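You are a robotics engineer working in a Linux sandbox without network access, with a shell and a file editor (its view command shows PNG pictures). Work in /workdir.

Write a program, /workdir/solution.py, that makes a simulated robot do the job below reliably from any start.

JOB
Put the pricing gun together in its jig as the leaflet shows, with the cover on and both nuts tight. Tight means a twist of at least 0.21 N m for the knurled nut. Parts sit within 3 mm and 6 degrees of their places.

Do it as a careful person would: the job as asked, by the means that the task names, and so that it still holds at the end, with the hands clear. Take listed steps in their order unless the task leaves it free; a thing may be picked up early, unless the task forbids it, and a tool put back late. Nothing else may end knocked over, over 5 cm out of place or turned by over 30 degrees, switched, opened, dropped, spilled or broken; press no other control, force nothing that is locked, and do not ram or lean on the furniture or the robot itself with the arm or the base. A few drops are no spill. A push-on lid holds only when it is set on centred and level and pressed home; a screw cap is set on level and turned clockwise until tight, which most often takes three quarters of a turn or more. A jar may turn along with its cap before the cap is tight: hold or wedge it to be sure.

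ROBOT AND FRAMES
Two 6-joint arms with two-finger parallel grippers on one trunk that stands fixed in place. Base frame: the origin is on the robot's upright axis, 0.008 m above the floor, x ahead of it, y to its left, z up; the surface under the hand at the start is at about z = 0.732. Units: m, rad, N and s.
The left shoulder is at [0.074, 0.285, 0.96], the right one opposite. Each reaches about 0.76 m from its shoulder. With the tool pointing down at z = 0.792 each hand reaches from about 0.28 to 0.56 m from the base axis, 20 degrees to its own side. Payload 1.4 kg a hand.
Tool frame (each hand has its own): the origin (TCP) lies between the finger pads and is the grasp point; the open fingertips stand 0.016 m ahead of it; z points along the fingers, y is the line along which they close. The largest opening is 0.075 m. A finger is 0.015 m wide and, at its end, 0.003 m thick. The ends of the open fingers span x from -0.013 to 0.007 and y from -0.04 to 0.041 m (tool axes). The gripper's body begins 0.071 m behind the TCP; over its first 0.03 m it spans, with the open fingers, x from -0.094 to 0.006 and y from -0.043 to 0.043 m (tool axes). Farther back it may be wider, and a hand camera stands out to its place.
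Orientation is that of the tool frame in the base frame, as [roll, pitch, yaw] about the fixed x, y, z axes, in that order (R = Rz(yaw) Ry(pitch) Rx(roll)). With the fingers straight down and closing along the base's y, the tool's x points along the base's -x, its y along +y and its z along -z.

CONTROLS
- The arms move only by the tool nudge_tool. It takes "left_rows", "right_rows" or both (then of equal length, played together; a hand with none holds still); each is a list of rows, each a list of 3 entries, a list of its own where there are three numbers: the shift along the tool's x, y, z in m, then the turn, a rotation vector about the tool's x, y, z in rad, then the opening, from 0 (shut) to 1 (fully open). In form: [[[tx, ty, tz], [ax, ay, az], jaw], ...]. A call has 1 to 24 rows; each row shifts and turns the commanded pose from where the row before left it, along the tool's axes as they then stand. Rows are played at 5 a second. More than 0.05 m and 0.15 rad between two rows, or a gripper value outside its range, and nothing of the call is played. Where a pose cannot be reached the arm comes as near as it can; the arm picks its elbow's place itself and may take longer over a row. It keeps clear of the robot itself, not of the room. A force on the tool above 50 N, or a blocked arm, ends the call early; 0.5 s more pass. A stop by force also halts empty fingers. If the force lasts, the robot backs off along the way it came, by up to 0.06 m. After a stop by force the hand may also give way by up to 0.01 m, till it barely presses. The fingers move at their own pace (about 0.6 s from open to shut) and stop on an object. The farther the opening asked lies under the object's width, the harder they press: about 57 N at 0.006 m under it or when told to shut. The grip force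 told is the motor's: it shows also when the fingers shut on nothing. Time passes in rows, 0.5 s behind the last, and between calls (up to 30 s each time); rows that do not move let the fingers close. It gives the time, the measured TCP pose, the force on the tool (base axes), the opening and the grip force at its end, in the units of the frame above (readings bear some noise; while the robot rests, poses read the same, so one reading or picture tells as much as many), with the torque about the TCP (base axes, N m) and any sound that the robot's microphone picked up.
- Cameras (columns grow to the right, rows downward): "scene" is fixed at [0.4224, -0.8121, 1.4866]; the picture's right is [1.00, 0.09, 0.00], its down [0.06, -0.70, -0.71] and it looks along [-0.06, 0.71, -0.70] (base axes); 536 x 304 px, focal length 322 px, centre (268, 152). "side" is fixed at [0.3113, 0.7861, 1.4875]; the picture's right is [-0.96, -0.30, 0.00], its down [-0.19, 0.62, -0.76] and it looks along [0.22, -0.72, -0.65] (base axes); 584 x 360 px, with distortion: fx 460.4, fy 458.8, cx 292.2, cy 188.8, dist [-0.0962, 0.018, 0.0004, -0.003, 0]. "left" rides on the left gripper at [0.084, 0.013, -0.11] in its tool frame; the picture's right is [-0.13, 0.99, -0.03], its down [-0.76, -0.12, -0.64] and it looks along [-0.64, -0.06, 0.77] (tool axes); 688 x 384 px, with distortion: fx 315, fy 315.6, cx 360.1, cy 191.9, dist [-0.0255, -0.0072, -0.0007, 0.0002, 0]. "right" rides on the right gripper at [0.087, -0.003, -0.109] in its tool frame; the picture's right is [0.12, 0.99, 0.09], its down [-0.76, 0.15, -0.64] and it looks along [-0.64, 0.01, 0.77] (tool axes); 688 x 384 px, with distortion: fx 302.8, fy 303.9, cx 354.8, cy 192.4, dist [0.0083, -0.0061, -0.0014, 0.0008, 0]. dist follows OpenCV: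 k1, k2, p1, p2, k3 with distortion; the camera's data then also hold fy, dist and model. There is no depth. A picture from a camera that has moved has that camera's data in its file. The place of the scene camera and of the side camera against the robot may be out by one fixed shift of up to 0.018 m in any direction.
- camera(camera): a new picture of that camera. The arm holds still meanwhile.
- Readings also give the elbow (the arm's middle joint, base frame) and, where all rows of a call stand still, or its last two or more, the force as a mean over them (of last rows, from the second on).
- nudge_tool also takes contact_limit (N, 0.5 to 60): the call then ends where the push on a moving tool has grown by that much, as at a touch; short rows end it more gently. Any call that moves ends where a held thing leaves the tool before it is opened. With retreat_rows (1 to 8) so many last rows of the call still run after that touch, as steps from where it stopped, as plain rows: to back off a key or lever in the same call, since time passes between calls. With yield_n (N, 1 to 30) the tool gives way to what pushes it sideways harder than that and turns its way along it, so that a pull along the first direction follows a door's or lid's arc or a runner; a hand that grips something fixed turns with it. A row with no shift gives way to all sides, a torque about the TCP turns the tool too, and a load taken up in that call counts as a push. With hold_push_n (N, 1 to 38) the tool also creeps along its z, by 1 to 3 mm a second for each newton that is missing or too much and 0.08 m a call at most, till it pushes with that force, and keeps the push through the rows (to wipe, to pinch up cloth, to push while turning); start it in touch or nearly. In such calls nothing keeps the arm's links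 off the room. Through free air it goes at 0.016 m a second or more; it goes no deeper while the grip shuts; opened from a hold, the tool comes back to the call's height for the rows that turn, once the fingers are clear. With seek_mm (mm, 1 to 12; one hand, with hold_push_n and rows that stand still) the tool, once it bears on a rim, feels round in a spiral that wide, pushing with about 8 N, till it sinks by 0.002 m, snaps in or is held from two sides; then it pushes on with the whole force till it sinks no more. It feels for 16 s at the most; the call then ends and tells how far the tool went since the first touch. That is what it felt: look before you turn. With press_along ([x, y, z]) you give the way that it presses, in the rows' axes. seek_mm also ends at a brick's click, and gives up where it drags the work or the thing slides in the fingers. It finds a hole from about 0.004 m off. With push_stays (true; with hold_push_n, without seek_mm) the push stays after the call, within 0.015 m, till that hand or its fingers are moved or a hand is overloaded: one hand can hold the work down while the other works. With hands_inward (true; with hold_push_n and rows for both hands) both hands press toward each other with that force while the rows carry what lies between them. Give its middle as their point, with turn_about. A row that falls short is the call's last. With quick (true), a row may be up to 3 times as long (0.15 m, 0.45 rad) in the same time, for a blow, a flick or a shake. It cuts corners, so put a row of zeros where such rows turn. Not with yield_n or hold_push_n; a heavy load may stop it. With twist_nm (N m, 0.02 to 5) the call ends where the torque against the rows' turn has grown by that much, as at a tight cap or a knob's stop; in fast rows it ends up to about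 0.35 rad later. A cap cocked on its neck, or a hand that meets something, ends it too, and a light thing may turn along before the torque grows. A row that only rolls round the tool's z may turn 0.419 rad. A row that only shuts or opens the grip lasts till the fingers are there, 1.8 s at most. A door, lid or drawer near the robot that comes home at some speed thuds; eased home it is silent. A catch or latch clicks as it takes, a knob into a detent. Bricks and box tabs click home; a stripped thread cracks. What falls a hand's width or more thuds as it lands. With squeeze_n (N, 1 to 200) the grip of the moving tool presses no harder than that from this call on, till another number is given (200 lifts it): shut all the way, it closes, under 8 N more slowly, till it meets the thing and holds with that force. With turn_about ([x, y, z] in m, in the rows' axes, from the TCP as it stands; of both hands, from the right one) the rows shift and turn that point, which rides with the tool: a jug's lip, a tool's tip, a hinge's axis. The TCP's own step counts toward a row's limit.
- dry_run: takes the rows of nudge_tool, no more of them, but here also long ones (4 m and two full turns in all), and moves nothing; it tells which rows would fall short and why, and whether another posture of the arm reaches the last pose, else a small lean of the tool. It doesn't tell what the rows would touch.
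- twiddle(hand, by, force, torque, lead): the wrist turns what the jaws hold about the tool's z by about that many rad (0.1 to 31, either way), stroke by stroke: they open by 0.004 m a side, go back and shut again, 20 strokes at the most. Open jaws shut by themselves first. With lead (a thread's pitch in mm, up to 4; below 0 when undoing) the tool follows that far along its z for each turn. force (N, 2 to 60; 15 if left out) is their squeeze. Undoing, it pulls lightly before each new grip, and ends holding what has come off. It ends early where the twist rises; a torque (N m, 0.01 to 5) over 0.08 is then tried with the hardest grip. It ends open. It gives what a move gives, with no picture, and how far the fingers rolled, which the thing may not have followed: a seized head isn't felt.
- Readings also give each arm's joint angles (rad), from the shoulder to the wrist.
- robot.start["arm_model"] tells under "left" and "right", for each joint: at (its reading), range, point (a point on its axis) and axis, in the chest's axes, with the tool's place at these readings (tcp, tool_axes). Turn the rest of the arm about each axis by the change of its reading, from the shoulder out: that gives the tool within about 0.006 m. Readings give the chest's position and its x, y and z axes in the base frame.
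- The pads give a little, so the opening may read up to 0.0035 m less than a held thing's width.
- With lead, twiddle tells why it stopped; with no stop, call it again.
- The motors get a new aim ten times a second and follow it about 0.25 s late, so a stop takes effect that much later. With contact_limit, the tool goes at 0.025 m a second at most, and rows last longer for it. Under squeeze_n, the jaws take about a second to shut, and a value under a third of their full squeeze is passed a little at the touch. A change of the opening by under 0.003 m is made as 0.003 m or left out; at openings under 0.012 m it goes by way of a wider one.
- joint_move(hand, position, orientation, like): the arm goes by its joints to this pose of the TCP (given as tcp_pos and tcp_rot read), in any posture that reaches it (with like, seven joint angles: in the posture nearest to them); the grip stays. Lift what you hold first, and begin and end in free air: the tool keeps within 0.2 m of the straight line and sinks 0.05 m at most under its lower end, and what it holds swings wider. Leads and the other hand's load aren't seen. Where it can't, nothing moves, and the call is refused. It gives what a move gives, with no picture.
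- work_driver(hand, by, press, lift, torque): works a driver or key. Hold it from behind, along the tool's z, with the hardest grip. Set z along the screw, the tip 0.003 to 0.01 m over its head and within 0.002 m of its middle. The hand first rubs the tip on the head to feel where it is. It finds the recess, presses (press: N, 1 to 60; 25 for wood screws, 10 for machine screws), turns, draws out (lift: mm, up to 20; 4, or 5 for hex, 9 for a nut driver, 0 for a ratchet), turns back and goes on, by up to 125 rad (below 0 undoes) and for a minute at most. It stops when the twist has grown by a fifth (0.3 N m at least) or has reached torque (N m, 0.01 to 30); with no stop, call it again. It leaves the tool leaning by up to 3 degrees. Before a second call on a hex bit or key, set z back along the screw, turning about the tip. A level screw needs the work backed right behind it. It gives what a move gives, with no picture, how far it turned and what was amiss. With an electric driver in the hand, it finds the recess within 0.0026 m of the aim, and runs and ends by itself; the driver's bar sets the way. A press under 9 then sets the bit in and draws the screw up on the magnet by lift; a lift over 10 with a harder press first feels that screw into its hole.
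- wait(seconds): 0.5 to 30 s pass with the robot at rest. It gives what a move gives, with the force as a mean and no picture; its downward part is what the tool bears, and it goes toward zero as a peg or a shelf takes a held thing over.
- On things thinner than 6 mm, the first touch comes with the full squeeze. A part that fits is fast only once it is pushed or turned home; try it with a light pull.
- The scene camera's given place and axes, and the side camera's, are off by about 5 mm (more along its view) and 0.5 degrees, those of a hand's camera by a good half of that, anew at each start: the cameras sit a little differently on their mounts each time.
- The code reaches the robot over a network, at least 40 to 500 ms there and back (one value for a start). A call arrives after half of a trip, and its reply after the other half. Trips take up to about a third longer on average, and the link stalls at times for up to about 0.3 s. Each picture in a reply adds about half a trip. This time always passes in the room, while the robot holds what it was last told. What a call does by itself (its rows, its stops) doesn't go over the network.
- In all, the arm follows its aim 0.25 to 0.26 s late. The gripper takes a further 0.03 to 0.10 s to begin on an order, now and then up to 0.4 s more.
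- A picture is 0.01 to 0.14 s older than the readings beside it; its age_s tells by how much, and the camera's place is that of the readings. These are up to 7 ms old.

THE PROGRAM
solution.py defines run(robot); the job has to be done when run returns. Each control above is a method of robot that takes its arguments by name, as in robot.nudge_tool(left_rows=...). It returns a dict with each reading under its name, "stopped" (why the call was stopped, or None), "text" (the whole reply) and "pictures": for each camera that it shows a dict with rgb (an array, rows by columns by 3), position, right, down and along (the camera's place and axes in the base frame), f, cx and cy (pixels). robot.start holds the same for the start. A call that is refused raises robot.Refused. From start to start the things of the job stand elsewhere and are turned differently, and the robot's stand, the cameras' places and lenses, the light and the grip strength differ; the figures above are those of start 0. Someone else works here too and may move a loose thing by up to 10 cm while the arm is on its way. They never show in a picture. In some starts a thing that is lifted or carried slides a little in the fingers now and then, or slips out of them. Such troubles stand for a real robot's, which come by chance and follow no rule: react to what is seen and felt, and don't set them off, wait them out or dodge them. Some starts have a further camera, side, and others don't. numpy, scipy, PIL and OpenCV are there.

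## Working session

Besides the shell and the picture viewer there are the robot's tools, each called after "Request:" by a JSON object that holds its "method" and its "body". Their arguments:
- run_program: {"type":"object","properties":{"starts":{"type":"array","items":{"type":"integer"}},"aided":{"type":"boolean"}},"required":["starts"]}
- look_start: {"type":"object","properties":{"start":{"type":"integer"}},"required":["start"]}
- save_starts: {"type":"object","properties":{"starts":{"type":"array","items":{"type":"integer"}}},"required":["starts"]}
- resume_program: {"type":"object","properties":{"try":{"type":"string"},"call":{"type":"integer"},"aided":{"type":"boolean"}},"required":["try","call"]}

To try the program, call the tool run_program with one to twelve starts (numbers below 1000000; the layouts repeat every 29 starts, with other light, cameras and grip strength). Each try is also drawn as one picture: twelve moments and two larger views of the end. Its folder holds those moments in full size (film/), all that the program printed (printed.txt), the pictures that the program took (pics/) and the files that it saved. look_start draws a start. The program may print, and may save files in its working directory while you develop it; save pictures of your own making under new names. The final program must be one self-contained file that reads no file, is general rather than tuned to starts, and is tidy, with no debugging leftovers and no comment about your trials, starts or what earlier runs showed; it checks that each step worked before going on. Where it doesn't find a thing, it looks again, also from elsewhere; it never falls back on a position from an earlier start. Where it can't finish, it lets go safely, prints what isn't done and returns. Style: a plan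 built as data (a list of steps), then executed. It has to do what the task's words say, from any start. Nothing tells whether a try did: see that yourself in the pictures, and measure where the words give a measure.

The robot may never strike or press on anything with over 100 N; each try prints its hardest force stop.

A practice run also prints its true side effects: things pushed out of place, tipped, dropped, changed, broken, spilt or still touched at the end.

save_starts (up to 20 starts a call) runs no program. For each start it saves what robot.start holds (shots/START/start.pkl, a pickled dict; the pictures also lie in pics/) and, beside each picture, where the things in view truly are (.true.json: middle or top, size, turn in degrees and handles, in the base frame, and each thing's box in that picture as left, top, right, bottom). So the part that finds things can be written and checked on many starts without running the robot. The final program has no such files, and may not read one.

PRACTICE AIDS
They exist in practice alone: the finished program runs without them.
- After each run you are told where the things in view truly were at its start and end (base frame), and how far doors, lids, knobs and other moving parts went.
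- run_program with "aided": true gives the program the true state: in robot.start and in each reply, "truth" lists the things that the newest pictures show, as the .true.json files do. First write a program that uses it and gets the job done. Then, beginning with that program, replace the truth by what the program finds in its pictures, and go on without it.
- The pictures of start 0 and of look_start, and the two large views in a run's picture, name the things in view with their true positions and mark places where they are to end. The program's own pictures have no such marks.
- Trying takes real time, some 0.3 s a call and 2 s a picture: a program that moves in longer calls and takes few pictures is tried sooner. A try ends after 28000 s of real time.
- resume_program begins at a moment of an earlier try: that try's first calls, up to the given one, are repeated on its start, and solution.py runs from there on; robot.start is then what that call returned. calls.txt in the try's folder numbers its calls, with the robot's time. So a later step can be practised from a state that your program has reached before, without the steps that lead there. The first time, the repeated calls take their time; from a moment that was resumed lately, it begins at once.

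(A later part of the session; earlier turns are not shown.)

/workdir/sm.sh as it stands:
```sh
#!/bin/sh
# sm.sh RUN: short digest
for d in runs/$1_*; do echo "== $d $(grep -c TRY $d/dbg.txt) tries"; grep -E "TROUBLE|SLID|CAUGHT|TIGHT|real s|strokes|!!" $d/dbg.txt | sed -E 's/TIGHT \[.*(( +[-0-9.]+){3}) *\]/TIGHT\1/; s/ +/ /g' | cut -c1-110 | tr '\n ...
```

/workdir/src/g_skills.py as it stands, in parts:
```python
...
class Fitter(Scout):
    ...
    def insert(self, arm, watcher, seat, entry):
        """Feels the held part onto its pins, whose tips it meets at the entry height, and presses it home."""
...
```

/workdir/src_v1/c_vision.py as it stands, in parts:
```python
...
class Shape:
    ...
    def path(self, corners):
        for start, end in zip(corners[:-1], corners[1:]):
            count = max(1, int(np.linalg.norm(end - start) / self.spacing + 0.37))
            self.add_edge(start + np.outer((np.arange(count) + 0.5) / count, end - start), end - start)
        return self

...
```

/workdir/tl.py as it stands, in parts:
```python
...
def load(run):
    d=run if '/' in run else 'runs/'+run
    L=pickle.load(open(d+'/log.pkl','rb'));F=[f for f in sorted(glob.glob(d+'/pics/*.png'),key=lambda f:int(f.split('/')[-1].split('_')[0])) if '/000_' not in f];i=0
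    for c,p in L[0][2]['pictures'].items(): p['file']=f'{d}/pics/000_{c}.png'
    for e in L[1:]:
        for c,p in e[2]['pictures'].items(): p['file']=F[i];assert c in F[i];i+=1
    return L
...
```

```bash
cd /workdir && ls runs | tail -30 && cat tl.py && ./sm.sh 020 | cut -c1-700
```

```text
011_start6
012_start1
012_start10
012_start5
013_start1
013_start10
013_start5
013_start9
014_start1
014_start9
015_start32
015_start60
016_start33
016_start60
017_start36
017_start48
018_start61
018_start62
018_start63
018_start64
020_start65
020_start66
020_start67
020_start68
020_start69
020_start70
020_start71
020_start72
020_start73
020_start74
import json,glob,pickle,numpy as np,cv2
def truth(s):
    out={}
    for f in glob.glob(f'shots/{s}/pics/*.true.json'):
        for t in json.load(open(f))['things']:
            out[(t['name'],tuple(t.get('centre',t.get('top',[]))))]=t
    return list(out.values())
def start(s): return pickle.load(open(f'shots/{s}/start.pkl','rb'))
def sheet(ims,cols,path,scale=1):
    h=max(i.shape[0] for i in ims);w=max(i.shape[1] for i in ims)
    rows=(len(ims)+cols-1)//cols
    S=np.zeros((rows*h,cols*w,3),np.uint8)
    for k,i in enumerate(ims):
        if i.ndim==2: i=cv2.cvtColor(i,cv2.COLOR_GRAY2BGR)
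        S[k//cols*h:k//cols*h+i.shape[0],k%cols*w:k%cols*w+i.shape[1]]=i
    if scale!=1:S=cv2.resize(S,None,fx=scale,fy=scale,interpolation=cv2.INTER_CUBIC if scale>1 else cv2.INTER_AREA)
    cv2.imwrite(path,S)
def pics(run):
    L=pickle.load(open(glob.glob(f'runs/{run:03d}_*/log.pkl')[0],'rb'));out=[];last=None
    for k,e in enumerate(L):
        o=e[2]
        if 'left_tcp_pos' in o: last=o
        if e[0]=='camera':
            c=e[1]['camera'];out.append(dict(o['pictures'][c],cam=c,k=k,read=last,truth=o.get('truth')))
    return out
def bgr(p): return np.ascontiguousarray(p['rgb'][...,::-1])
def lab(im,t): cv2.putText(im,str(t),(3,16),0,0.6,(0,255,255),1,cv2.LINE_AA); return im
def crop(im,cx,cy,w,h,k):
    M=np.array([[k,0,-(cx-w/2)*k],[0,k,-(cy-h/2)*k]],float)
    return cv2.warpAffine(im,M,(int(w*k),int(h*k)),flags=cv2.INTER_CUBIC)
def load(run):
    d=run if '/' in run else 'runs/'+run
    L=pickle.load(open(d+'/log.pkl','rb'));F=[f for f in sorted(glob.glob(d+'/pics/*.png'),key=lambda f:int(f.split('/')[-1].split('_')[0])) if '/000_' not in f];i=0
    for c,p in L[0][2]['pictures'].items(): p['file']=f'{d}/pics/000_{c}.png'
    for e in L[1:]:
        for c,p in e[2]['pictures'].items(): p['file']=F[i];assert c in F[i];i+=1
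    return L
def withrgb(o): return dict(o,pictures={c:dict(p,rgb=cv2.imread(p['file'])[...,::-1].copy()) for c,p in o['pictures'].items()})
class Done(Exception): pass
class Replay:
    class Refused(Exception): pass
    def __init__(s,run,until=10**9): s.L=load(run);s.k=0;s.start=withrgb(s.L[0][2]);s.until=until
    def __getattr__(s,n):
        def call(**k):
            s.k+=1
            if s.k>=len(s.L) or s.k>s.until or s.L[s.k][0]!=n: raise Done(s.k)
            return withrgb(s.L[s.k][2])
        return call
def film(run,ks,cols=3,scale=0.75,path='v/a.png'):
    L=load(run);sheet([lab(cv2.imread(p['file']),k) for k in ks if k<len(L) for p in L[k][2]['pictures'].values()],cols,path,scale)
def zoom(run,ks,cols=4,c=(350,215),w=150,h=130,k=2.4,path='v/a.png',gamma=1):
    L=load(run);sheet([lab(crop((255*(cv2.imread(p['file'])/255)**gamma).astype(np.uint8),*c,w,h,k),i) for i in ks for p in L[i][2]['pictures'].values()],cols,path)
== runs/020_start65 9 tries
121 TROUBLE the trigger lies otherwise than it seemed|145 TROUBLE the cover is not where it was|178 strokes left 210.0 10.0|251 TIGHT 0.25 0.25 0.4|269 strokes right 160.0 15.0|337 TIGHT 0.32 0.23 0.41|340 real s 1245.98 cpu 31.44|
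== runs/020_start66 9 tries
210 strokes left 210.0 10.0|243 TIGHT 0.14 0.29 0.32|265 strokes right 130.0 20.0|308 TIGHT 0.15 0.37 0.39|311 real s 1022.33 cpu 33.77|
== runs/020_start67 10 tries
189 strokes left 220.0 -0.0|228 TIGHT 0.19 0.29 0.42|248 strokes left 160.0 20.0|300 TIGHT 0.26 0.3 0.46|303 real s 1067.04 cpu 37.14|
== runs/020_start68 9 tries
189 strokes left 160.0 20.0|224 TIGHT [0.1 0.39 0.49]|242 strokes right 170.0 5.0|275 TIGHT [0.1 0.22 0.4 ]|278 real s 824.22 cpu 31.88|
== runs/020_start69 9 tries
28 TROUBLE the nut is not where it was|204 TROUBLE the nut is not on its seat|246 TROUBLE the nut is nowhere to be seen|288 TROUBLE the nut is nowhere to be seen|330 TROUBLE the nut is nowhere to be seen|386 strokes left 200.0 5.0|416 TIGHT [0.1 0.44]|421 TROUBLE the nut is not where it was|458 TROUBLE the nut is nowhere to be seen|495 TROUBLE the nut is nowhere to be seen|532 TROUBLE the nut is nowhere to be seen|569 TROUBLE the nut is nowhere to be seen|633 TROUBLE the nut is nowhere to be seen|670 TROUBLE the nut is nowhere to be seen|707 TROUBLE the nut is nowhere to be seen|744 TROUBLE the nut is nowhere to be seen|781 TROUBLE the nut is nowhere to be seen|782 real s 1606.94 cpu 199.91|
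== runs/020_start70 10 tries
125 TROUBLE the guide roller is not where it was|220 strokes left 160.0 20.0|288 TIGHT 0.06 0.38 0.38|306 strokes right 160.0 10.0|380 TIGHT 0.2 0.29 0.39|383 real s 1328.36 cpu 38.14|
== runs/020_start71 9 tries
177 strokes left 210.0 10.0|247 TIGHT 0.03 0.34 0.4|265 strokes right 170.0 5.0|344 TIGHT 0.2 0.3 0.36|347 real s 1204.78 cpu 34.59|
== runs/020_start72 9 tries
47 TROUBLE the ink roller is not where it was|178 !! ['stopped in row 6 (right hand): the held thing left the tool; the commanded pose is now the measured o|178 TROUBLE the cover slipped out of the fingers|232 strokes left 170.0 20.0|316 TIGHT 0.09 0.26 0.33|334 strokes right 160.0 5.0|412 TIGHT 0.1 0.38 0.28|415 real s 1283.57 cpu 35.96|
== runs/020_start73 17 tries
261 TROUBLE the cover does not go on|274 TROUBLE the cover lies otherwise than it seemed|288 TROUBLE the fingers did not close on the cover|336 strokes left 210.0 15.0|456 TIGHT 0.19 0.27 0.31|474 strokes right 130.0 20.0|574 TIGHT 0.14 0.21 0.37|577 real s 2151.9 cpu 44.98|
== runs/020_start74 9 tries
90 !! ["right hand out of reach, approached as far as the arm can: row 1 (row 1: the arm would meet the robot'|91 !! ["right hand out of reach, approached as far as the arm can: row 1 (row 1: the arm would meet the robot'|92 !! ["right hand out of reach, approached as far as the arm can: row 1 (row 1: the arm would meet the robot'|93 !! ["right hand out of reach, approached as far as the arm can: row 1 (row 1: the arm would meet the robot'|94 !! ["right hand out of reach, approached as far as the arm can: row 1 (row 1: the arm would meet the robot'|95 !! ["right hand out of reach, approached as far as the arm can: row 1 (row 1: the arm would meet the robot'|96 !! ["right hand out of reach, a
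```

```bash
cd /workdir && d=$(ls -d runs/020_*69*); awk '$1>=180 && $1<=200' $d/dbg.txt | cut -c1-200
```

```text
181   over cover 0.76 210.45 [-0.19 -0.42  0.23  0.08 -0.09  0.06] True
181 STEP screw on the nut at the head 287.1
181 plan nut left 10.06 0.67 False
185  sight nut 0.89 [ 0.51 -1.15 -1.01  0.42  0.07  0.  ] True
187  sight nut 0.83 [-1.02 -0.37 -0.29 -0.14 -0.25  0.  ] True
188  at grip [ 0.66 -0.22 -0.81] [-0.3  0.4  3.1]
189  shut 23.5 24.2
190   hold 0.68 0.59 [-0.1  -0.32  0.74 -0.02  0.89 -0.  ]
190   slid? 0.85 0.67 1.0 [-0.81 -0.35  2.87 -0.01 -2.44 -0.01]
192   hold 0.81 0.58 [-0.32 -0.08  0.24  0.    0.61 -0.  ]
192  hover [  0.11  -0.19 -17.04] [-0.05 -1.9   0.01] True
194   hold 0.82 0.59 [-0.45  0.04  0.46 -0.    0.55  0.  ]
194  hover [-0.35 -0.28  1.32] [-0.22  0.11  0.05] True
196   hold 0.73 0.59 [-0.28 -0.01  0.27  0.03  0.53 -0.  ]
196   slid? 0.69 0.73 0.29 [-1.1   0.09  1.42  0.13  0.17 -0.02]
196  TRY nut miss [-1.48  0.39  4.32] lag [ 2.39 -1.    7.61] [-2.1  0.1  1.8]
196   over nut 0.71 48.85 [ 0.04  0.1   1.09 -0.31 -0.07 -0.  ] True
198   over nut 0.14 15.63 [ 0.18 -0.07  2.32 -0.07  0.07  0.  ] True
200   over nut 0.14 14.22 [  0.13  -0.18 -10.78   0.11   0.05  -0.  ] True
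```

```bash
cd /workdir && export OMP_NUM_THREADS=1 && python - <<'E'
import tl,numpy as np
np.set_printoptions(precision=4,suppress=True,linewidth=200)
L=tl.load('020_start69')
for k in range(186,200):
    n,a,o=L[k]
    if n=='camera':
        print(k,'cam',[ (t['name'],{q:t[q] for q in t if q not in('name','box')}) for t in (o.get('truth') or []) if 'nut' in t['name']] if isinstance(o.get('truth'),list) else o.get('truth'))
    else: print(k,n,a,o['left_tcp_pos'],o['left_contact_force'],o['left_opening'],o['text'][-100:] if 'sound' in o['text'] else '')
E
grep -h "TRY nut" -A1 runs/020*/dbg.txt runs/018*/dbg.txt | grep -v '^--' | cut -c1-150
```

```text
186 nudge_tool {'left_rows': [[[0.0038, 0.0032, 0.0163], [-0.0028, 0.0143, -0.0003], 0.5360469726238717], [[0.0004, 0.0007, 0.0099], [-0.0002, -0.0017, 0.0025], 0.5360469726238717], [[0.0004, 0.0004, 0.0099], [-0.0, -0.0017, 0.0031], 0.5360469726238717], [[0.0004, 0.0004, 0.0099], [-0.0, -0.0017, 0.0031], 0.5360469726238717]], 'quick': False} [0.4383, -0.0458, 0.7987] [6.7, -6.1, -0.8] 0.0406 
187 cam [('knurled nut', {'centre': [0.649, -0.114, 0.75], 'size': [0.025, 0.025, 0.014], 'yaw': 134.0, 'tilt': 0, 'foot_top_z': [0.743, 0.757]}), ('knurled nut', {'centre': [0.438, -0.031, 0.759], 'size': [0.025, 0.025, 0.014], 'yaw': 19.0, 'tilt': 0, 'foot_top_z': [0.752, 0.766]})]
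188 nudge_tool {'left_rows': [[[0.0028, 0.0002, 0.0113], [-0.0039, -0.0004, -0.0144], 0.5360469726238717], [[0.0016, 0.0007, 0.0105], [-0.004, -0.0074, -0.0078], 0.5360469726238717]], 'quick': False} [0.442, -0.0455, 0.7769] [-0.3, 0.4, 3.1] 0.0405 
189 nudge_tool {'left_rows': [[[0.0, 0.0, 0.0], [0.0, 0.0, 0.0], 0.0]], 'quick': False} [0.4417, -0.0457, 0.7768] [-0.3, 1.0, 0.5] 0.0235 
190 cam [('knurled nut', {'centre': [0.649, -0.114, 0.75], 'size': [0.025, 0.025, 0.014], 'yaw': 134.0, 'tilt': 0, 'foot_top_z': [0.743, 0.757]}), ('knurled nut', {'centre': [0.439, -0.031, 0.759], 'size': [0.025, 0.025, 0.014], 'yaw': 19.0, 'tilt': 0, 'foot_top_z': [0.752, 0.766]})]
191 nudge_tool {'left_rows': [[[-0.0039, 0.0009, -0.0165], [0.0, -0.0, 0.0], 0.0], [[-0.004, 0.0009, -0.0165], [0.0, -0.0, 0.0], 0.0], [[-0.0039, 0.0009, -0.0165], [0.0, -0.0, 0.0], 0.0], [[-0.0039, 0.0009, -0.0165], [0.0, 0.0, 0.0], 0.0], [[0.0018, 0.0347, 0.0015], [-0.0147, 0.0036, -0.0559], 0.0], [[0.0023, 0.0345, 0.0013], [-0.0146, 0.0036, -0.056], 0.0], [[0.0028, 0.0342, 0.0012], [-0.0146, 0.0034, -0.056], 0.0], [[0.0033, 0.0339, 0.0011], [-0.0146, 0.0034, -0.056], 0.0], [[0.0037, 0.0337, 0.001], [-0.0146, 0.0032, -0.056], 0.0], [[0.0043, 0.0333, 0.0008], [-0.0145, 0.0031, -0.056], 0.0]], 'quick': False} [0.524, 0.1439, 0.8387] [7.1, -2.6, -0.2] 0.0235 
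192 cam [('knurled nut', {'centre': [0.649, -0.114, 0.75], 'size': [0.025, 0.025, 0.014], 'yaw': 134.0, 'tilt': 0, 'foot_top_z': [0.743, 0.757]}), ('knurled nut', {'centre': [0.521, 0.151, 0.822], 'size': [0.025, 0.025, 0.014], 'yaw': 39.0, 'tilt': 1, 'foot_top_z': [0.815, 0.83]})]
193 nudge_tool {'left_rows': [[[0.0016, -0.0008, 0.0085], [-0.0049, -0.0181, -0.0016], 0.0], [[0.002, -0.0007, 0.008], [-0.0021, -0.0164, -0.0027], 0.0]], 'quick': False} [0.5246, 0.1441, 0.8212] [7.4, -2.5, -0.3] 0.0235 
194 cam [('knurled nut', {'centre': [0.649, -0.114, 0.75], 'size': [0.025, 0.025, 0.014], 'yaw': 134.0, 'tilt': 0, 'foot_top_z': [0.743, 0.757]}), ('knurled nut', {'centre': [0.522, 0.151, 0.805], 'size': [0.025, 0.025, 0.014], 'yaw': 39.0, 'tilt': 1, 'foot_top_z': [0.797, 0.812]})]
195 nudge_tool {'left_rows': [[[-0.0011, 0.0002, -0.0017], [-0.0015, 0.0006, -0.0007], 0.0], [[0.0055, -0.0006, 0.0101], [-0.0006, 0.014, 0.0011], 0.0], [[0.0009, -0.0002, 0.0036], [0.0, -0.0, -0.0], 0.0], [[0.001, -0.0002, 0.0036], [0.0, -0.0, -0.0], 0.0], [[0.001, -0.0003, 0.0036], [0.0, -0.0, -0.0], 0.0]], 'quick': False} [0.5251, 0.1424, 0.8116] [-2.1, 0.1, 1.8] 0.0235 
196 cam [('knurled nut', {'centre': [0.649, -0.114, 0.75], 'size': [0.025, 0.025, 0.014], 'yaw': 134.0, 'tilt': 0, 'foot_top_z': [0.743, 0.757]}), ('knurled nut', {'centre': [0.523, 0.15, 0.796], 'size': [0.025, 0.025, 0.014], 'yaw': 39.0, 'tilt': 2, 'foot_top_z': [0.789, 0.804]})]
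197 nudge_tool {'left_rows': [[[0.0, 0.0, 0.0], [0.0, 0.0, 0.0], 0.5360469726238717], [[0.0, 0.0, 0.0], [0.0, 0.0, 0.0], 0.5360469726238717], [[-0.0031, 0.0008, -0.0122], [0.0, -0.0, 0.0], 0.5360469726238717], [[-0.0032, 0.0008, -0.0122], [0.0, -0.0, 0.0], 0.5360469726238717], [[-0.0031, 0.0008, -0.0122], [0.0, -0.0, 0.0], 0.5360469726238717]], 'quick': False} [0.5214, 0.144, 0.8364] [3.8, -1.4, -1.7] 0.0405 
198 cam [('knurled nut', {'centre': [0.649, -0.114, 0.75], 'size': [0.025, 0.025, 0.014], 'yaw': 134.0, 'tilt': 0, 'foot_top_z': [0.743, 0.757]}), ('knurled nut', {'centre': [0.563, 0.123, 0.79], 'size': [0.025, 0.025, 0.014], 'yaw': 143.0, 'tilt': 180, 'foot_top_z': [0.783, 0.797]})]
199 nudge_tool {'left_rows': [[[-0.0, 0.0, -0.0], [0.0, -0.0, 0.0], 0.5360469726238717], [[-0.0058, -0.0013, -0.0009], [0.0055, 0.0248, 0.0243], 0.5360469726238717], [[-0.0045, -0.0012, -0.0013], [0.0059, 0.0242, 0.0241], 0.5360469726238717], [[-0.0031, -0.0011, -0.0016], [0.0063, 0.0237, 0.024], 0.5360469726238717], [[-0.0017, -0.0011, -0.002], [0.0067, 0.0231, 0.0239], 0.5360469726238717], [[-0.0003, -0.001, -0.0022], [0.0072, 0.0225, 0.0237], 0.5360469726238717], [[0.0012, -0.0012, -0.0024], [0.0075, 0.0219, 0.0236], 0.5360469726238717], [[0.0, 0.0, 0.0], [0.0, 0.0, 0.0], 0.02666666666666667]], 'quick': False} [0.5323, 0.1341, 0.8553] [-0.1, 0.2, 0.1] 0.0029 
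176  TRY nut miss [-0.64 -1.15  5.77] lag [0.97 3.49 7.91] [-2.4 -1.4  0.5]
176   over nut 0.75 55.0 [-0.34 -0.08 -0.76  0.26 -0.34 -0.  ] True
267  TRY nut miss [-0.38  0.09  4.41] lag [1.57 0.18 8.98] [5.6 1.6 4.3]
267   over nut 0.84 57.0 [ 0.2   0.3  -0.03 -0.87 -0.17 -0.  ] True
208  TRY nut miss [-1.    0.03  7.03] lag [1.22 0.45 6.45] [-0.5 -1.4  0.6]
208   over nut 0.66 44.1 [-0.24  0.35 -2.09 -0.82  0.2   0.  ] True
263  TRY nut miss [0.49 0.9  4.86] lag [ 0.76 -0.14  8.95] [-0.9 -0.5  2. ]
263   over nut 0.8 45.0 [ 0.29 -0.37  0.64  0.18  0.19  0.  ] True
187  TRY nut miss [-0.81 -1.    5.38] lag [0.6  1.71 8.39] [6.1 6.6 1.4]
187   over nut 0.67 46.17 [-0.07  0.07 -0.64 -0.13 -0.35 -0.  ] True
244  TRY nut miss [ 0.65 -0.21  2.99] lag [ 1.92 -1.57  9.18] [-10.5  -7.    1.5]
246   hold 0.8 0.56 [ 0.15 -0.01  0.36 -0.01 -1.12 -0.01]
185  TRY nut miss [-0.19 -0.09  2.87] lag [ 2.89 -0.09 11.44] [3.9 2.5 5.2]
187   hold 0.63 0.55 [-0.99  0.33  0.88  0.07  0.58 -0.  ]
240  TRY nut miss [-0.18  0.21  7.09] lag [2.25 1.49 6.11] [-5.6 -0.9  1.2]
240   over nut 0.74 42.0 [ 0.15  0.09 -2.94  0.24  0.17  0.  ] True
196  TRY nut miss [-1.48  0.39  4.32] lag [ 2.39 -1.    7.61] [-2.1  0.1  1.8]
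196   over nut 0.71 48.85 [ 0.04  0.1   1.09 -0.31 -0.07 -0.  ] True
384  TRY nut miss [-1.03  0.6   4.05] lag [ 1.75 -1.83  8.64] [-3.8  1.2  1.5]
384   over nut 0.67 44.7 [ 0.2  -0.03  1.2  -0.06  0.26 -0.  ] True
216  TRY nut miss [ 2.33 -0.94  2.8 ] lag [-0.4  -0.82 11.19] [-0.2 -0.5  2.8]
218   hold 0.69 0.59 [-0.34 -0.11  0.41 -0.01  0.24 -0.  ]
304  TRY nut miss [-1.31 -1.09  5.58] lag [0.94 1.18 6.73] [-10.1  -4.6   1.7]
304   over nut 0.53 35.7 [-0.13  0.11 -0.19 -0.5  -0.32  0.  ] True
175  TRY nut miss [-1.58 -1.27  6.15] lag [2.63 1.89 7.59] [-6.9 -7.   3.7]
175   over nut 0.69 50.84 [-0.02  0.09 -0.64  0.03 -0.3  -0.  ] True
263  TRY nut miss [-2.82 -1.16  4.54] lag [2.13 3.09 8.04] [0.3 1.2 1.3]
263   over nut 0.67 47.0 [ 0.2   0.26  1.78 -0.53  0.05 -0.  ] True
228  TRY nut miss [-1.59  1.15  2.45] lag [ 1.77  0.78 11.8 ] [4.8 3.3 4.2]
230   hold 0.68 0.6 [-0.43  0.03  0.23 -0.01  0.22 -0.  ]
332  TRY nut miss [-0.56 -1.82  5.93] lag [2.24 4.04 7.2 ] [-0.2  0.3  3.1]
332   over nut 0.75 47.83 [-0.78 -0.46 -0.45  0.22 -0.45 -0.  ] True
334  TRY nut miss [-1.05  1.13  6.03] lag [ 2.63 -0.25  6.81] [ 4.3 -1.2  3.6]
334   over nut 0.72 48.39 [ 0.17  0.14 -0.74 -0.62  0.25  0.  ] True
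472  TRY nut miss [-2.61 -1.02  6.34] lag [3.25 0.4  8.81] [0.6 0.6 2.9]
472   over nut 0.65 45.8 [ 0.05  0.1  -0.7  -0.47 -0.26 -0.  ] True
264  TRY nut miss [-0.77 -1.17  5.77] lag [2.04 1.11 8.61] [-6.9 -5.5  3.1]
264   over nut 0.72 51.38 [-0.25  0.   -0.77 -0.16 -0.35  0.  ] True
342  TRY nut miss [0.33 0.06 2.74] lag [ 1.02 -0.74 10.68] [0.7 0.6 7.2]
344   hold 0.85 0.58 [ 0.42  0.24 -0.26  0.03 -0.54 -0.01]
201  TRY nut miss [-2.8  -0.58  1.86] lag [ 3.21  1.53 11.22] [-1.  -0.7  4. ]
203   hold 0.76 0.58 [ 0.26 -0.   -0.11  0.02  0.18 -0.01]
209  TRY nut miss [-0.82 -2.55  7.22] lag [2.17 3.28 8.2 ] [0.9 0.1 0.8]
209   over nut 0.7 48.0 [-0.65 -0.38 -1.28  0.11 -0.52  0.  ] True
263  TRY nut miss [-0.33  0.04 -2.72] lag [ 1.37  1.81 15.7 ] [-1.5 -0.9  5. ]
265   hold 0.58 0.55 [ 0.23  0.17  0.29  0.02 -0.66 -0.03]
269  TRY nut miss [-2.03 -0.34 -2.48] lag [ 3.12 -0.09 15.49] [-1.1 -0.3  4.5]
271   hold 0.68 0.55 [-0.58  0.22  0.51  0.07  0.32 -0.03]
275  TRY nut miss [-0.16  0.09 -2.52] lag [ 3.13 -0.45 14.84] [6.9 2.6 7.1]
277   hold 0.67 0.57 [-0.51  0.15  0.44  0.08  0.28 -0.02]
281  TRY nut miss [-1.95 -0.95 -2.39] lag [ 3.48  0.76 15.84] [2.4 0.7 6.3]
283   hold 0.66 0.54 [-0.87 -0.    0.79  0.06  0.29  0.  ]
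287  TRY nut miss [ 0.33  0.16 -1.87] lag [ 3.03  1.45 15.6 ] [5.1 2.6 4.9]
289   hold 0.67 0.55 [-0.74  0.17  0.59  0.07  0.41 -0.03]
293  TRY nut miss [ 1.75 -1.46  2.8 ] lag [ 2.43  1.83 11.14] [2.9 0.4 4.3]
295   hold 0.56 0.57 [-1.17  0.02  1.   -0.05  0.7   0.  ]
306  TRY nut miss [-2.87  0.02 -1.95] lag [ 4.29 -0.5  15.37] [2.1 0.4 5.2]
308   hold 0.68 0.55 [-1.21  0.01  0.97  0.01  1.1   0.01]
312  TRY nut miss [-0.53  0.07 -1.48] lag [ 3.58  2.06 13.71] [-3.7 -1.5  5.8]
314   hold 0.63 0.56 [-1.26 -0.04  1.09 -0.    1.1   0.01]
338  TRY nut miss [ 1.12 -0.31  4.25] lag [ 1.35 -0.8   9.28] [0.3 0.3 3.4]
338   over nut 0.75 52.0 [-0.46 -0.1  -0.64 -0.6  -0.42 -0.  ] True
191  TRY nut miss [-2.75  0.32  8.19] lag [ 3.25 -1.3   4.62] [-2.4  0.7  2.3]
191   over nut 0.58 36.0 [-0.35  0.24 -1.35 -0.02 -0.12 -0.  ] True
246  TRY nut miss [-0.9  -1.34  5.92] lag [2.98 1.32 7.25] [-7.8 -4.7  2.8]
246   over nut 0.69 51.0 [-0.24  0.   -0.79 -0.59 -0.49 -0.  ] True
195  TRY nut miss [1.3  0.49 1.14] lag [ 0.45 -1.15 11.92] [-5.4 -4.5  5.2]
197   hold 0.72 0.57 [ 0.48  0.29 -0.41  0.12  0.07 -0.05]
243  TRY nut miss [0.02 0.07 5.75] lag [1.57 0.   6.99] [-8.4 -4.3  2.9]
243   over nut 0.71 47.44 [ 0.02  0.13 -1.61 -0.77 -0.14 -0.  ] True
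```

```bash
cd /workdir && export OMP_NUM_THREADS=1 && cat > exp/rel.py <<'E'
import sys;sys.path.insert(0,'/workdir')
import tl,numpy as np,glob,re
np.set_printoptions(precision=1,suppress=True,linewidth=200)
for d in sum((sorted(glob.glob(f'runs/{r}_*')) for r in sys.argv[1:]),[]):
    L=tl.load(d)
    T=lambda k,name:[t for t in L[k][2].get('truth') or [] if name in t['name']]
    sh=None
    for k,(n,a,o) in enumerate(L):
        for t in o.get('truth') or []:
            if 'shell' in t['name']: sh=t
        if n!='nudge_tool': continue
        for h in('left','right'):
            r=a.get(h+'_rows')
            if r and len(r)>2 and r[0][0]==[0,0,0] and r[1][0]==[0,0,0] and 0.48<r[0][2]<0.58 and L[k-1][0]=='camera' and k+1<len(L):
                s=sh['size'][0]/0.2551;y=np.radians(sh['yaw']);R=np.array([[np.cos(y),-np.sin(y)],[np.sin(y),np.cos(y)]])
                tcp=np.array(o[h+'_tcp_pos'])
                def f(k):
                    c=T(k,'nut')
                    if not c: return None
                    t=min(c,key=lambda t:np.linalg.norm(np.array(t['centre'][:2])-tcp[:2]))
                    p=(np.array(t['centre'][:2])-sh['centre'][:2])@R*1e3/s
                    st=min(((-53.36,2.97),(96.88,26.02)),key=lambda q:np.linalg.norm(p-q))
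                    return p-st,round((t['centre'][2]-sh['foot_top_z'][0])*1e3/s-6.7,1),t['tilt']
                print(d[5:],k,h,f(k-1),f(k+1),L[k-2][2][h+'_contact_force'])
E
python exp/rel.py 018 020
```

```text
018_start61 44 left (array([251.5, -12.3]), -8.7, 0) (array([251.5, -12.3]), -8.7, 0) [-2.8, 2.1, 2.7]
018_start61 79 right (array([251.5, -12.3]), -8.7, 0) (array([251.5, -12.3]), -8.7, 0) [-2.7, -3.3, 3.1]
018_start61 210 right (array([ 0. , -0.1]), 34.8, 0) (array([ 0. , -0.1]), 33.8, 0) [0.9, 0.1, 0.8]
018_start61 339 right (array([ 0.5, -1. ]), 33.8, 0) (array([ 0.5, -1. ]), 33.8, 0) [0.3, 0.3, 3.4]
018_start62 71 left (array([ -51.1, -118. ]), -0.6, 0) (array([ -51.1, -118. ]), -0.6, 0) [-0.4, 0.1, 2.9]
018_start62 110 right (array([ -51.1, -118. ]), -0.6, 0) (array([ -51.1, -118. ]), -0.6, 0) [-4.0, -6.0, 3.6]
018_start63 57 left (array([ -45.9, -149.1]), 0.2, 0) (array([ -45.9, -149.1]), 0.2, 0) [-2.5, 0.1, 2.3]
018_start63 91 left (array([ -43.8, -148.2]), 0.2, 0) (array([ -43.8, -148.2]), 0.2, 0) [-1.3, 0.4, 3.1]
018_start63 192 left (array([-0.2,  0.7]), 34.0, 0) (array([-0.2,  0.7]), 34.0, 0) [-2.4, 0.7, 2.3]
018_start63 247 right (array([ 0. , -0.6]), 34.0, 0) (array([ 0. , -0.6]), 34.0, 0) [-7.8, -4.7, 2.8]
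018_start64 44 left (array([  80.3, -137.9]), -0.7, 0) (array([  80.3, -137.9]), -0.7, 0) [-2.1, 1.7, 2.5]
018_start64 79 right (array([  80.3, -137.9]), -0.7, 0) (array([  80.3, -137.9]), -0.7, 0) [-1.6, -1.7, 2.6]
018_start64 198 right (array([-0.8, -1.1]), 33.5, 0) (array([-0.8, -0.1]), 33.5, 0) [7.4, 5.6, 3.3]
018_start64 244 right (array([ 0.5, -0.3]), 33.5, 1) (array([ 0.5, -0.3]), 33.5, 0) [-8.4, -4.3, 2.9]
020_start65 43 left (array([  62.6, -131.4]), 0.3, 0) (array([  62.6, -131.4]), 0.3, 0) [2.7, -0.1, 2.4]
020_start65 79 right (array([  65.4, -128.6]), 0.3, 0) (array([  65.4, -128.6]), 0.3, 0) [-0.9, 0.1, 0.3]
020_start65 177 right (array([0.5, 0.7]), 36.3, 1) (array([ 0.4, -0.3]), 35.3, 0) [-2.4, -1.4, 0.5]
020_start65 268 right (array([-0.2, -0.3]), 35.3, 1) (array([-0.2, -0.3]), 35.3, 0) [5.6, 1.6, 4.3]
020_start66 70 left (array([  80.7, -149. ]), 0.1, 0) (array([  80.7, -149. ]), 0.1, 0) [-3.6, 1.9, 2.3]
020_start66 105 right (array([  80.7, -149. ]), 0.1, 0) (array([  80.7, -149. ]), 0.1, 0) [-1.1, -0.4, 2.8]
020_start66 209 left (array([-0.9, -1. ]), 34.9, 0) (array([ 0.1, -1. ]), 33.9, 0) [-0.5, -1.4, 0.6]
020_start66 264 right (array([-0.1, -0.4]), 37.7, 0) (array([-0.1, -0.4]), 33.9, 0) [-0.9, -0.5, 2.0]
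020_start67 97 right (array([126.5, -57. ]), 0.6, 0) (array([126.5, -57. ]), 0.6, 0) [-0.1, 0.5, 1.6]
020_start67 188 right (array([0.3, 0. ]), 34.9, 0) (array([0.3, 0. ]), 34.9, 0) [6.1, 6.6, 1.4]
020_start67 247 right (array([0.4, 0.4]), 34.9, 0) (array([-0.6,  0.4]), 34.9, 0) [1.5, 1.8, 2.8]
020_start68 44 left (array([72.2, 59.3]), -0.6, 0) (array([72.2, 59.3]), -0.6, 0) [-2.5, 2.4, 1.5]
020_start68 79 right (array([73.2, 59.3]), -0.6, 0) (array([73.2, 59.3]), -0.6, 0) [-4.1, -2.4, 1.7]
020_start68 188 right (array([ 0.2, -0.1]), 33.3, 0) (array([ 0.2, -0.1]), 33.3, 0) [4.8, 3.7, 1.5]
020_start68 241 right (array([-0.6,  0.3]), 33.3, 0) (array([-0.7, -0.7]), 33.3, 0) [-5.6, -0.9, 1.2]
020_start69 45 left (array([  27.7, -102.4]), 0.1, 0) (array([  27.7, -102.4]), 0.1, 0) [-2.0, 1.5, 2.3]
020_start69 110 left (array([ 28.9, -99.3]), 0.1, 0) (array([ 28. , -99.3]), 0.1, 0) [1.2, -0.3, 2.5]
020_start69 197 left (array([-0., -0.]), 36.0, 2) (array([25.5, 39.2]), 30.2, 180) [-2.1, 0.1, 1.8]
020_start69 385 left (array([-1.1, -1. ]), 36.9, 2) (array([-0.1, -1. ]), 34.0, 0) [-3.8, 1.2, 1.5]
020_start70 56 left (array([ -44.4, -148.2]), 0.3, 0) (array([ -44.4, -148.2]), 0.3, 0) [-3.1, 1.3, 2.9]
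020_start70 92 left (array([ -43.4, -148.1]), 0.3, 0) (array([ -43.4, -148.1]), 0.3, 0) [-3.2, 0.5, 5.8]
020_start70 219 left (array([0.2, 0.3]), 35.2, 0) (array([0.2, 0.3]), 35.2, 0) [6.5, -4.3, 2.7]
020_start70 305 right (array([ 0.3, -1.2]), 35.2, 0) (array([ 0.3, -1.2]), 35.2, 0) [-10.1, -4.6, 1.7]
020_start71 43 left (array([86.5, 90.6]), -8.7, 0) (array([86.5, 90.6]), -8.7, 0) [0.0, 0.0, 3.4]
020_start71 78 right (array([86.5, 90.6]), -8.7, 0) (array([86.5, 90.6]), -8.7, 0) [-2.3, -2.2, 2.6]
020_start71 176 right (array([ 0.4, -0.2]), 35.3, 0) (array([ 0.4, -1.2]), 34.3, 0) [-6.9, -7.0, 3.7]
020_start71 264 right (array([1.1, 0.6]), 37.3, 2) (array([0.1, 0.6]), 34.3, 0) [0.3, 1.2, 1.3]
020_start72 43 left (array([215.2,  -6.8]), 0.3, 0) (array([215.2,  -6.8]), 0.3, 0) [-0.9, 1.2, 2.8]
020_start72 96 left (array([216.2,  -6.7]), 0.3, 0) (array([216.2,  -6.7]), 0.3, 0) [-0.5, 0.9, 2.4]
020_start72 231 right (array([-0.4, -0.5]), 36.3, 0) (array([-0.4, -0.5]), 36.3, 0) [3.1, 2.2, 1.8]
020_start72 333 right (array([-0.4,  0.9]), 36.3, 0) (array([-0.4,  0.9]), 36.3, 0) [-0.2, 0.3, 3.1]
020_start73 59 left (array([  79.3, -149. ]), 0.3, 0) (array([  79.3, -149. ]), 0.3, 0) [-7.3, 3.1, 2.2]
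020_start73 98 right (array([  79.3, -149. ]), 0.3, 0) (array([  79.3, -149. ]), 0.3, 0) [-1.3, -1.0, 1.5]
020_start73 335 left (array([-0.6,  0.9]), 35.3, 0) (array([-0.6,  0.9]), 35.3, 0) [4.3, -1.2, 3.6]
020_start73 473 right (array([-0.4,  0.3]), 35.3, 1) (array([-0.4,  0.3]), 35.3, 0) [0.6, 0.6, 2.9]
020_start74 83 left (array([   2.6, -120.4]), 0.4, 0) (array([   2.6, -120.4]), 0.4, 0) [-1.0, 0.5, 4.4]
020_start74 152 right (array([   2.6, -120.4]), 0.4, 0) (array([   2.6, -120.4]), 0.4, 0) [-2.3, -2.9, 1.8]
020_start74 265 right (array([0.1, 0.6]), 35.8, 0) (array([0.1, 0.6]), 35.8, 0) [-6.9, -5.5, 3.1]
020_start74 345 right (array([-0.9,  0.4]), 35.8, 0) (array([-0.9,  0.4]), 35.8, 0) [-0.1, 1.2, 3.9]
```

```bash
cd /workdir && d=runs/020_start73; grep -n "STEP" $d/dbg.txt | tr '\n' '|'; echo; awk '$1>=150 && $1<=318' $d/dbg.txt | grep -vE "hold|slid" | sed -E 's/ +/ /g' | cut -c1-125 | awk 'NR<=42 || $1>=255'
```

```text
1:0 STEP find the jig and the parts 0.0|11:26 STEP lay the nuts ready 40.8|25:39 STEP fit the print head 72.3|44:60 STEP fit the ink roller 103.3|65:82 STEP fit the feed wheel 133.8|82:99 STEP fit the label roll 158.3|103:120 STEP fit the guide roller 185.8|121:137 STEP fit the trigger 209.2|148:169 STEP put the cover on 260.8|273:316 STEP screw on the nut at the head 487.9|498:458 STEP screw on the nut at the handle 678.5|669:576 STEP take the hands clear 861.8|
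151 plan trigger left 10.0 2.91 False
154 sight trigger 0.91 [ 0.16 -2.15 -0.5 0.03 -0.08 -0.43] True
156 sight trigger 0.9 [-0.45 -0.17 0.25 -0.08 0.13 -0.02] True
157 at grip [ 0.39 -0.03 -0.06] [ 5.8 -1. -0.1]
158 shut 16.6 16.93
161 hover [ 1.14 -0.12 -32.9 ] [-0.16 0.61 0.12] True
163 hover [-0.05 -1.38 1.23] [-0.44 -0.14 0.23] True
165 TRY trigger miss [ 0.8 -1.19 0.79] lag [ 1.21 1.26 12.1 ] [ 6.6 -3.2 6.8]
167 PUSH trigger miss [ 0.35 1.08 17.64] lag [ 0.1 -0.35 1.35] [ 5. -2.9 1.2]
167 over trigger 0.85 82.0 [ 0.25 -0.3 1.03 -0.09 0.35 -0.57] True
169 over trigger 0.91 175.0 [-0.05 -1.98 -0.58 0.58 0.12 -1.9 ] True
169 STEP put the cover on 260.8
169 plan cover left -9.95 8.48 False
171 sight cover 1.0 [ 2.28 -2.72 3.47 -0.21 0.02 0.38] True
173 sight cover 0.99 [ 0. 1.08 -0.79 0.03 -0.01 -0.1 ] True
174 at grip [-0.98 -0.06 -0.41] [-0.3 -1.1 2.5]
175 shut 35.9 36.59
180 watch 0.86 0.09 [-5.71 -2.07 2.24 0.19 0.28 0.11] True
180 hover [ 72.28 -63.76 -39.14] [2.66 1.72 0.21] True
182 watch 0.94 0.04 [-6.18 -3.03 3.53 0.18 -0.61 -0.32] True
182 hover [ 75.64 -62.93 -2.33] [ 1.25 1.2 -0.1 ] True
184 watch 1.0 0.04 [-6.24 -2.57 3.79 0.13 -0.72 -0.23] True
184 hover [ 76.07 -62.67 -2.25] [1.41 1.18 0.11] True
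186 watch 1.0 0.03 [-5.97 -2.46 3.93 0.23 -0.87 -0.18] True
186 hover [ 75.83 -62.36 -2.19] [1.62 1.2 0.18] True
188 watch 0.92 0.03 [-6.76 -2.92 4.63 0.29 -1.04 -0.22] True
188 TRY cover miss [ 74.93 -61.49 -4.92] lag [ 5.97 -3.25 26.7 ] [-2.5 2.5 8.5]
190 watch 0.87 0.04 [-5.61 -1.7 3.58 0.2 -0.72 -0.01] True
190 hover [ 78.86 -64.9 -2.74] [1.54 0.81 0.32] True
192 watch 1.0 0.04 [-5.58 -2.7 3.56 0.21 -0.78 -0.29] True
192 hover [ 78.56 -65.66 -1.54] [1.46 1.01 0.16] True
194 watch 0.93 0.04 [-5.82 -1.88 3.59 0.22 -0.7 -0.01] True
194 hover [ 78.83 -65.75 -1.35] [1.54 0.91 0.5 ] True
196 watch 0.93 0.03 [-6.18 -2.55 3.94 0.24 -0.83 -0.2 ] True
196 hover [ 78.4 -64.61 -2.24] [1.8 1.15 0.17] True
199 watch 0.9 0.02 [-6.33 -3.39 4.79 0.27 -1.17 -0.44] True
199 TRY cover miss [ 74.73 -61.15 -4.34] lag [ 7.55 -4.31 27.45] [-2.3 2. 11.1]
201 watch 1.0 0.04 [-5.67 -3.14 3.19 0.18 -0.6 -0.31] True
201 hover [ 77.52 -64.61 -2.26] [2.24 0.89 0.35] True
203 watch 1.0 0.04 [-5.85 -2.95 3.51 0.2 -0.73 -0.28] True
203 hover [ 77.52 -65.22 -1.51] [1.95 0.91 0.36] True
205 watch 1.0 0.03 [-5.63 -2.79 3.4 0.21 -0.73 -0.27] True
255 watch 1.0 0.02 [-6.07 -0.97 5.06 0.33 -1.25 0.17] True
255 hover [ 77.26 -67.21 -1.12] [1.73 0.6 0.09] True
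257 watch 1.0 0.02 [-6.16 -1.29 5.39 0.31 -1.34 0.04] True
257 hover [ 77.76 -66.63 -1.72] [ 1.86 0.69 -0.04] True
259 watch 0 0 [-7.15 -0.89 6.44 0.05 -1.91 -0.56] True
260 TRY cover miss [ 73.7 -67.52 2.37] lag [ 7.07 -1.55 25.8 ] [-1.6 1.6 17. ]
261 TROUBLE the cover does not go on
264 hover [ 14.13 -5.09 -33.65] [ 5.68 -2.39 -0.09] True
266 hover [ 25.39 -16.08 1.48] [ 5.99 -4.51 1.98] False
268 hover [ 20.11 -11.74 2.43] [ 4.83 -3.76 1.19] False
270 hover [11.49 -8.59 4.95] [ 3.29 -1.89 0.75] False
272 plan cover left 5.0 7.18 False
274 sight cover 1.0 [-4.16 12.51 0.03 -0. 0.15 0.07] True
274 TROUBLE the cover lies otherwise than it seemed
274 plan cover left 4.85 7.19 False
276 sight cover 1.0 [ 0.08 0.25 0.02 -0.11 0.05 -0.04] True
278 sight cover 1.0 [ 4.53 4.59 -2.02 0.27 -0.21 0.53] False
287 shut 52.7 36.62
288 TROUBLE the fingers did not close on the cover
288 plan cover left 35.01 7.34 False
290 sight cover 0.97 [-4.9 -4.73 2.41 -0.21 0.24 -0.21] True
292 sight cover 1.0 [ 4.72 2.45 0.1 0.16 -0.13 0.41] False
299 at grip [ 3.04 1.8 -2.7 ] [-0.9 -0.5 5.4]
300 shut 35.9 36.62
306 watch 0.9 0.28 [-9.73 0.5 -4.57 -0.1 0.32 0.68] True
306 hover [ -2.57 -18.14 -22.31] [ 0.78 -2.18 1.27] True
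308 watch 0.91 0.35 [-8.9 0.82 -3.3 0.06 -0.5 0.03] True
308 hover [-1.32 -0.65 5.45] [-0.22 0.79 -0.35] True
310 watch 0.89 0.35 [-8.03 -0.6 -3.17 -0.08 -0.15 0.19] True
310 hover [-0.18 -0.5 6.86] [-0.24 -0.14 0.23] True
312 watch 0.88 0.36 [-8.21 -0.3 -4.29 -0.11 -0.06 0.28] True
312 hover [-0.08 -0.51 7.86] [-0.26 -0.22 0.32] True
314 watch 0.8 0.36 [-5.86 -1.13 -1.72 -1.2 -1.88 -0.42] True
314 TRY cover miss [ 0.64 3.49 11.99] lag [ 1.78 -0.82 0.06] [ 4.6 -2.3 3.5]
314 over cover 0.75 105.99 [ 0.38 0.34 0.08 -0. -0.15 0.44] True
316 over cover 0.73 175.87 [-0.1 0.27 -0.28 0.07 -0.09 0.01] True
316 STEP screw on the nut at the head 487.9
316 plan nut left 10.0 46.3 False
```

```bash
cd /workdir && export OMP_NUM_THREADS=1; d=runs/020_start74; awk '$1>=84 && $1<=135' $d/dbg.txt | grep -vE "hold|slid" | sed -E 's/ +/ /g; s/right hand out of reach, approached as far as the arm can//' | cut -c1-190; python - <<'E'
import tl,numpy as np
np.set_printoptions(precision=3,suppress=True,linewidth=200)
L=tl.load('020_start74')
for k in range(84,135):
    n,a,o=L[k]
    if n!='camera' and ('out of' in o['text'] or 'out of' in L[k+1][2]['text']or 'out of' in L[k+2][2]['text']): print(k,o['right_tcp_pos'],o['right_tcp_rot'],o['right_joint angles'],o['right_elbow'])
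E
```

```text
84 over print head 0.96 171.0 [ 0.33 -0.01 0.78 -0.76 0.17 -0.27] True
84 STEP fit the ink roller 150.0
84 plan ink roller right 20.07 3.83 False
87 sight ink roller 0.97 [ 0.28 0.57 -2.28 0.11 -0.04 -0. ] True
89 sight ink roller 0.87 [ 0.37 0.44 -0.33 0.01 -0.08 -0. ] True
90 !! [": row 1 (row 1: the arm would meet the robot's body; short by 0.008 m and 0.0 rad)"]
91 !! [": row 1 (row 1: the arm would meet the robot's body; short by 0.011 m and 0.0 rad)"]
92 !! [": row 1 (row 1: the arm would meet the robot's body; short by 0.012 m and 0.0 rad)"]
93 !! [": row 1 (row 1: the arm would meet the robot's body; short by 0.01 m and 0.0 rad)"]
94 !! [": row 1 (row 1: the arm would meet the robot's body; short by 0.013 m and 0.0 rad)"]
95 !! [": row 1 (row 1: the arm would meet the robot's body; short by 0.011 m and 0.0 rad)"]
96 !! [": row 1 (row 1: the arm would meet the robot's body; short by 0.012 m and 0.0 rad)"]
97 !! [": row 1 (row 1: the arm would meet the robot's body; short by 0.012 m and 0.0 rad)"]
98 !! [": row 1 (row 1: the arm would meet the robot's body; short by 0.011 m and 0.0 rad)"]
98 shut 29.3 12.94
99 TROUBLE the fingers did not close on the ink roller
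99 plan ink roller left -4.86 3.99 False
102 sight ink roller 0.93 [ -4.01 -10.91 0.1 -0.09 0.14 0. ] False
104 sight ink roller 0.85 [ 1.11 4.46 2.35 0.14 -0.09 -0. ] False
106 at grip [ 0.34 1.73 -1.58] [-6.1 10.8 0.9]
107 shut 11.5 12.93
110 hover [ -0.4 1.01 -34.47] [-0.18 0.01 -0.02] True
112 hover [-0.09 -0.39 -0.28] [-0.13 0.24 -0.01] True
114 TRY ink roller miss [-0.59 -0.17 10.27] lag [ 2.39 -0.15 2.86] [ 0.6 -0.7 1.1]
116 PUSH ink roller miss [-0.91 0.03 19.2 ] lag [ 0.24 -0.38 6.2 ] [-1.6 1.7 2.6]
116 over ink roller 0.97 28.0 [-0.22 0.28 -0.24 -0.15 -0.25 0. ] True
118 over ink roller 0.85 73.0 [-0.39 0.34 -0.81 -0.07 -0.49 0. ] True
118 STEP fit the feed wheel 200.3
118 plan feed wheel right 14.99 1.59 False
121 sight feed wheel 0.81 [ 0.74 0.27 -2.08 0.11 0.3 -0. ] True
123 sight feed wheel 0.44 [-1.18 -0.09 0.27 0.12 -0.11 0. ] True
124 !! [": row 2 (row 2: the arm would meet the robot's body; short by 0.01 m and 0.0 rad)"]
125 !! [": row 1 (row 1: the arm would meet the robot's body; short by 0.012 m and 0.017 rad)"]
126 !! [": row 1 (row 1: the arm would meet the robot's body; short by 0.012 m and 0.017 rad)"]
127 !! [": row 1 (row 1: the arm would meet the robot's body; short by 0.012 m and 0.017 rad)"]
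128 !! [": row 1 (row 1: the arm would meet the robot's body; short by 0.011 m and 0.017 rad)"]
129 !! [": row 1 (row 1: the arm would meet the robot's body; short by 0.011 m and 0.017 rad)"]
130 !! [": row 1 (row 1: the arm would meet the robot's body; short by 0.012 m and 0.017 rad)"]
131 !! [": row 1 (row 1: the arm would meet the robot's body; short by 0.012 m and 0.017 rad)"]
132 !! [": row 1 (row 1: the arm would meet the robot's body; short by 0.012 m and 0.017 rad)"]
132 shut 46.2 30.1
133 TROUBLE the fingers did not close on the feed wheel
133 plan feed wheel right -5.26 3.28 False
135 sight feed wheel 0.87 [ 0.24 0. -0.16 -0.21 -0.04 -0. ] True
88 [0.2871, -0.2015, 0.7819] [-3.136, 0.285, -3.01] [0.419, 0.166, 0.0, 2.529, 0.173, 1.655, 0.276] [0.1179, -0.2741, 1.2201]
90 [0.287, -0.201, 0.7788] [-3.14, 0.286, -3.009] [0.417, 0.178, 0.0, 2.534, 0.154, 1.651, 0.274] [0.121, -0.2731, 1.22]
91 [0.287, -0.201, 0.7788] [-3.14, 0.286, -3.009] [0.417, 0.178, 0.0, 2.534, 0.154, 1.651, 0.274] [0.121, -0.2731, 1.22]
92 [0.287, -0.201, 0.7788] [-3.14, 0.286, -3.009] [0.417, 0.178, 0.0, 2.534, 0.154, 1.651, 0.274] [0.121, -0.2731, 1.22]
93 [0.287, -0.201, 0.7788] [-3.14, 0.286, -3.009] [0.417, 0.178, 0.0, 2.534, 0.154, 1.651, 0.274] [0.121, -0.2731, 1.22]
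94 [0.287, -0.201, 0.7788] [-3.14, 0.286, -3.009] [0.417, 0.178, 0.0, 2.534, 0.154, 1.651, 0.274] [0.121, -0.2731, 1.22]
95 [0.287, -0.201, 0.7788] [-3.14, 0.286, -3.009] [0.417, 0.178, 0.0, 2.534, 0.154, 1.651, 0.274] [0.121, -0.2731, 1.22]
96 [0.287, -0.201, 0.7788] [-3.14, 0.286, -3.009] [0.417, 0.178, 0.0, 2.534, 0.154, 1.651, 0.274] [0.121, -0.2731, 1.22]
97 [0.287, -0.201, 0.7788] [-3.14, 0.286, -3.009] [0.417, 0.178, 0.0, 2.534, 0.154, 1.651, 0.274] [0.121, -0.2731, 1.22]
98 [0.287, -0.201, 0.7788] [-3.14, 0.286, -3.009] [0.417, 0.178, 0.0, 2.534, 0.154, 1.651, 0.274] [0.121, -0.2731, 1.22]
122 [0.2671, -0.2631, 0.7817] [-3.105, 0.185, 2.754] [0.169, 0.131, 0.0, 2.566, 0.307, 1.698, 0.552] [0.1142, -0.291, 1.2218]
124 [0.2656, -0.2632, 0.7708] [-3.107, 0.181, 2.756] [0.168, 0.173, 0.0, 2.583, 0.25, 1.696, 0.55] [0.124, -0.2891, 1.22]
125 [0.2656, -0.2631, 0.7708] [-3.105, 0.181, 2.756] [0.169, 0.173, 0.0, 2.583, 0.25, 1.696, 0.55] [0.124, -0.2891, 1.22]
126 [0.2656, -0.2631, 0.7708] [-3.105, 0.181, 2.756] [0.169, 0.173, 0.0, 2.583, 0.25, 1.696, 0.55] [0.124, -0.2891, 1.22]
127 [0.2656, -0.2631, 0.7708] [-3.105, 0.181, 2.756] [0.169, 0.173, 0.0, 2.583, 0.25, 1.696, 0.55] [0.124, -0.2891, 1.22]
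128 [0.2656, -0.2631, 0.7708] [-3.105, 0.181, 2.756] [0.169, 0.173, 0.0, 2.583, 0.25, 1.696, 0.55] [0.124, -0.2891, 1.22]
129 [0.2656, -0.2631, 0.7708] [-3.105, 0.181, 2.756] [0.169, 0.173, 0.0, 2.583, 0.25, 1.696, 0.55] [0.124, -0.2891, 1.22]
130 [0.2656, -0.2631, 0.7708] [-3.105, 0.181, 2.756] [0.169, 0.173, 0.0, 2.583, 0.25, 1.696, 0.55] [0.124, -0.2891, 1.22]
131 [0.2656, -0.2631, 0.7708] [-3.105, 0.181, 2.756] [0.169, 0.173, 0.0, 2.583, 0.25, 1.696, 0.55] [0.124, -0.2891, 1.22]
132 [0.2656, -0.2631, 0.7708] [-3.105, 0.181, 2.756] [0.169, 0.173, 0.0, 2.583, 0.25, 1.696, 0.55] [0.124, -0.2891, 1.22]
```

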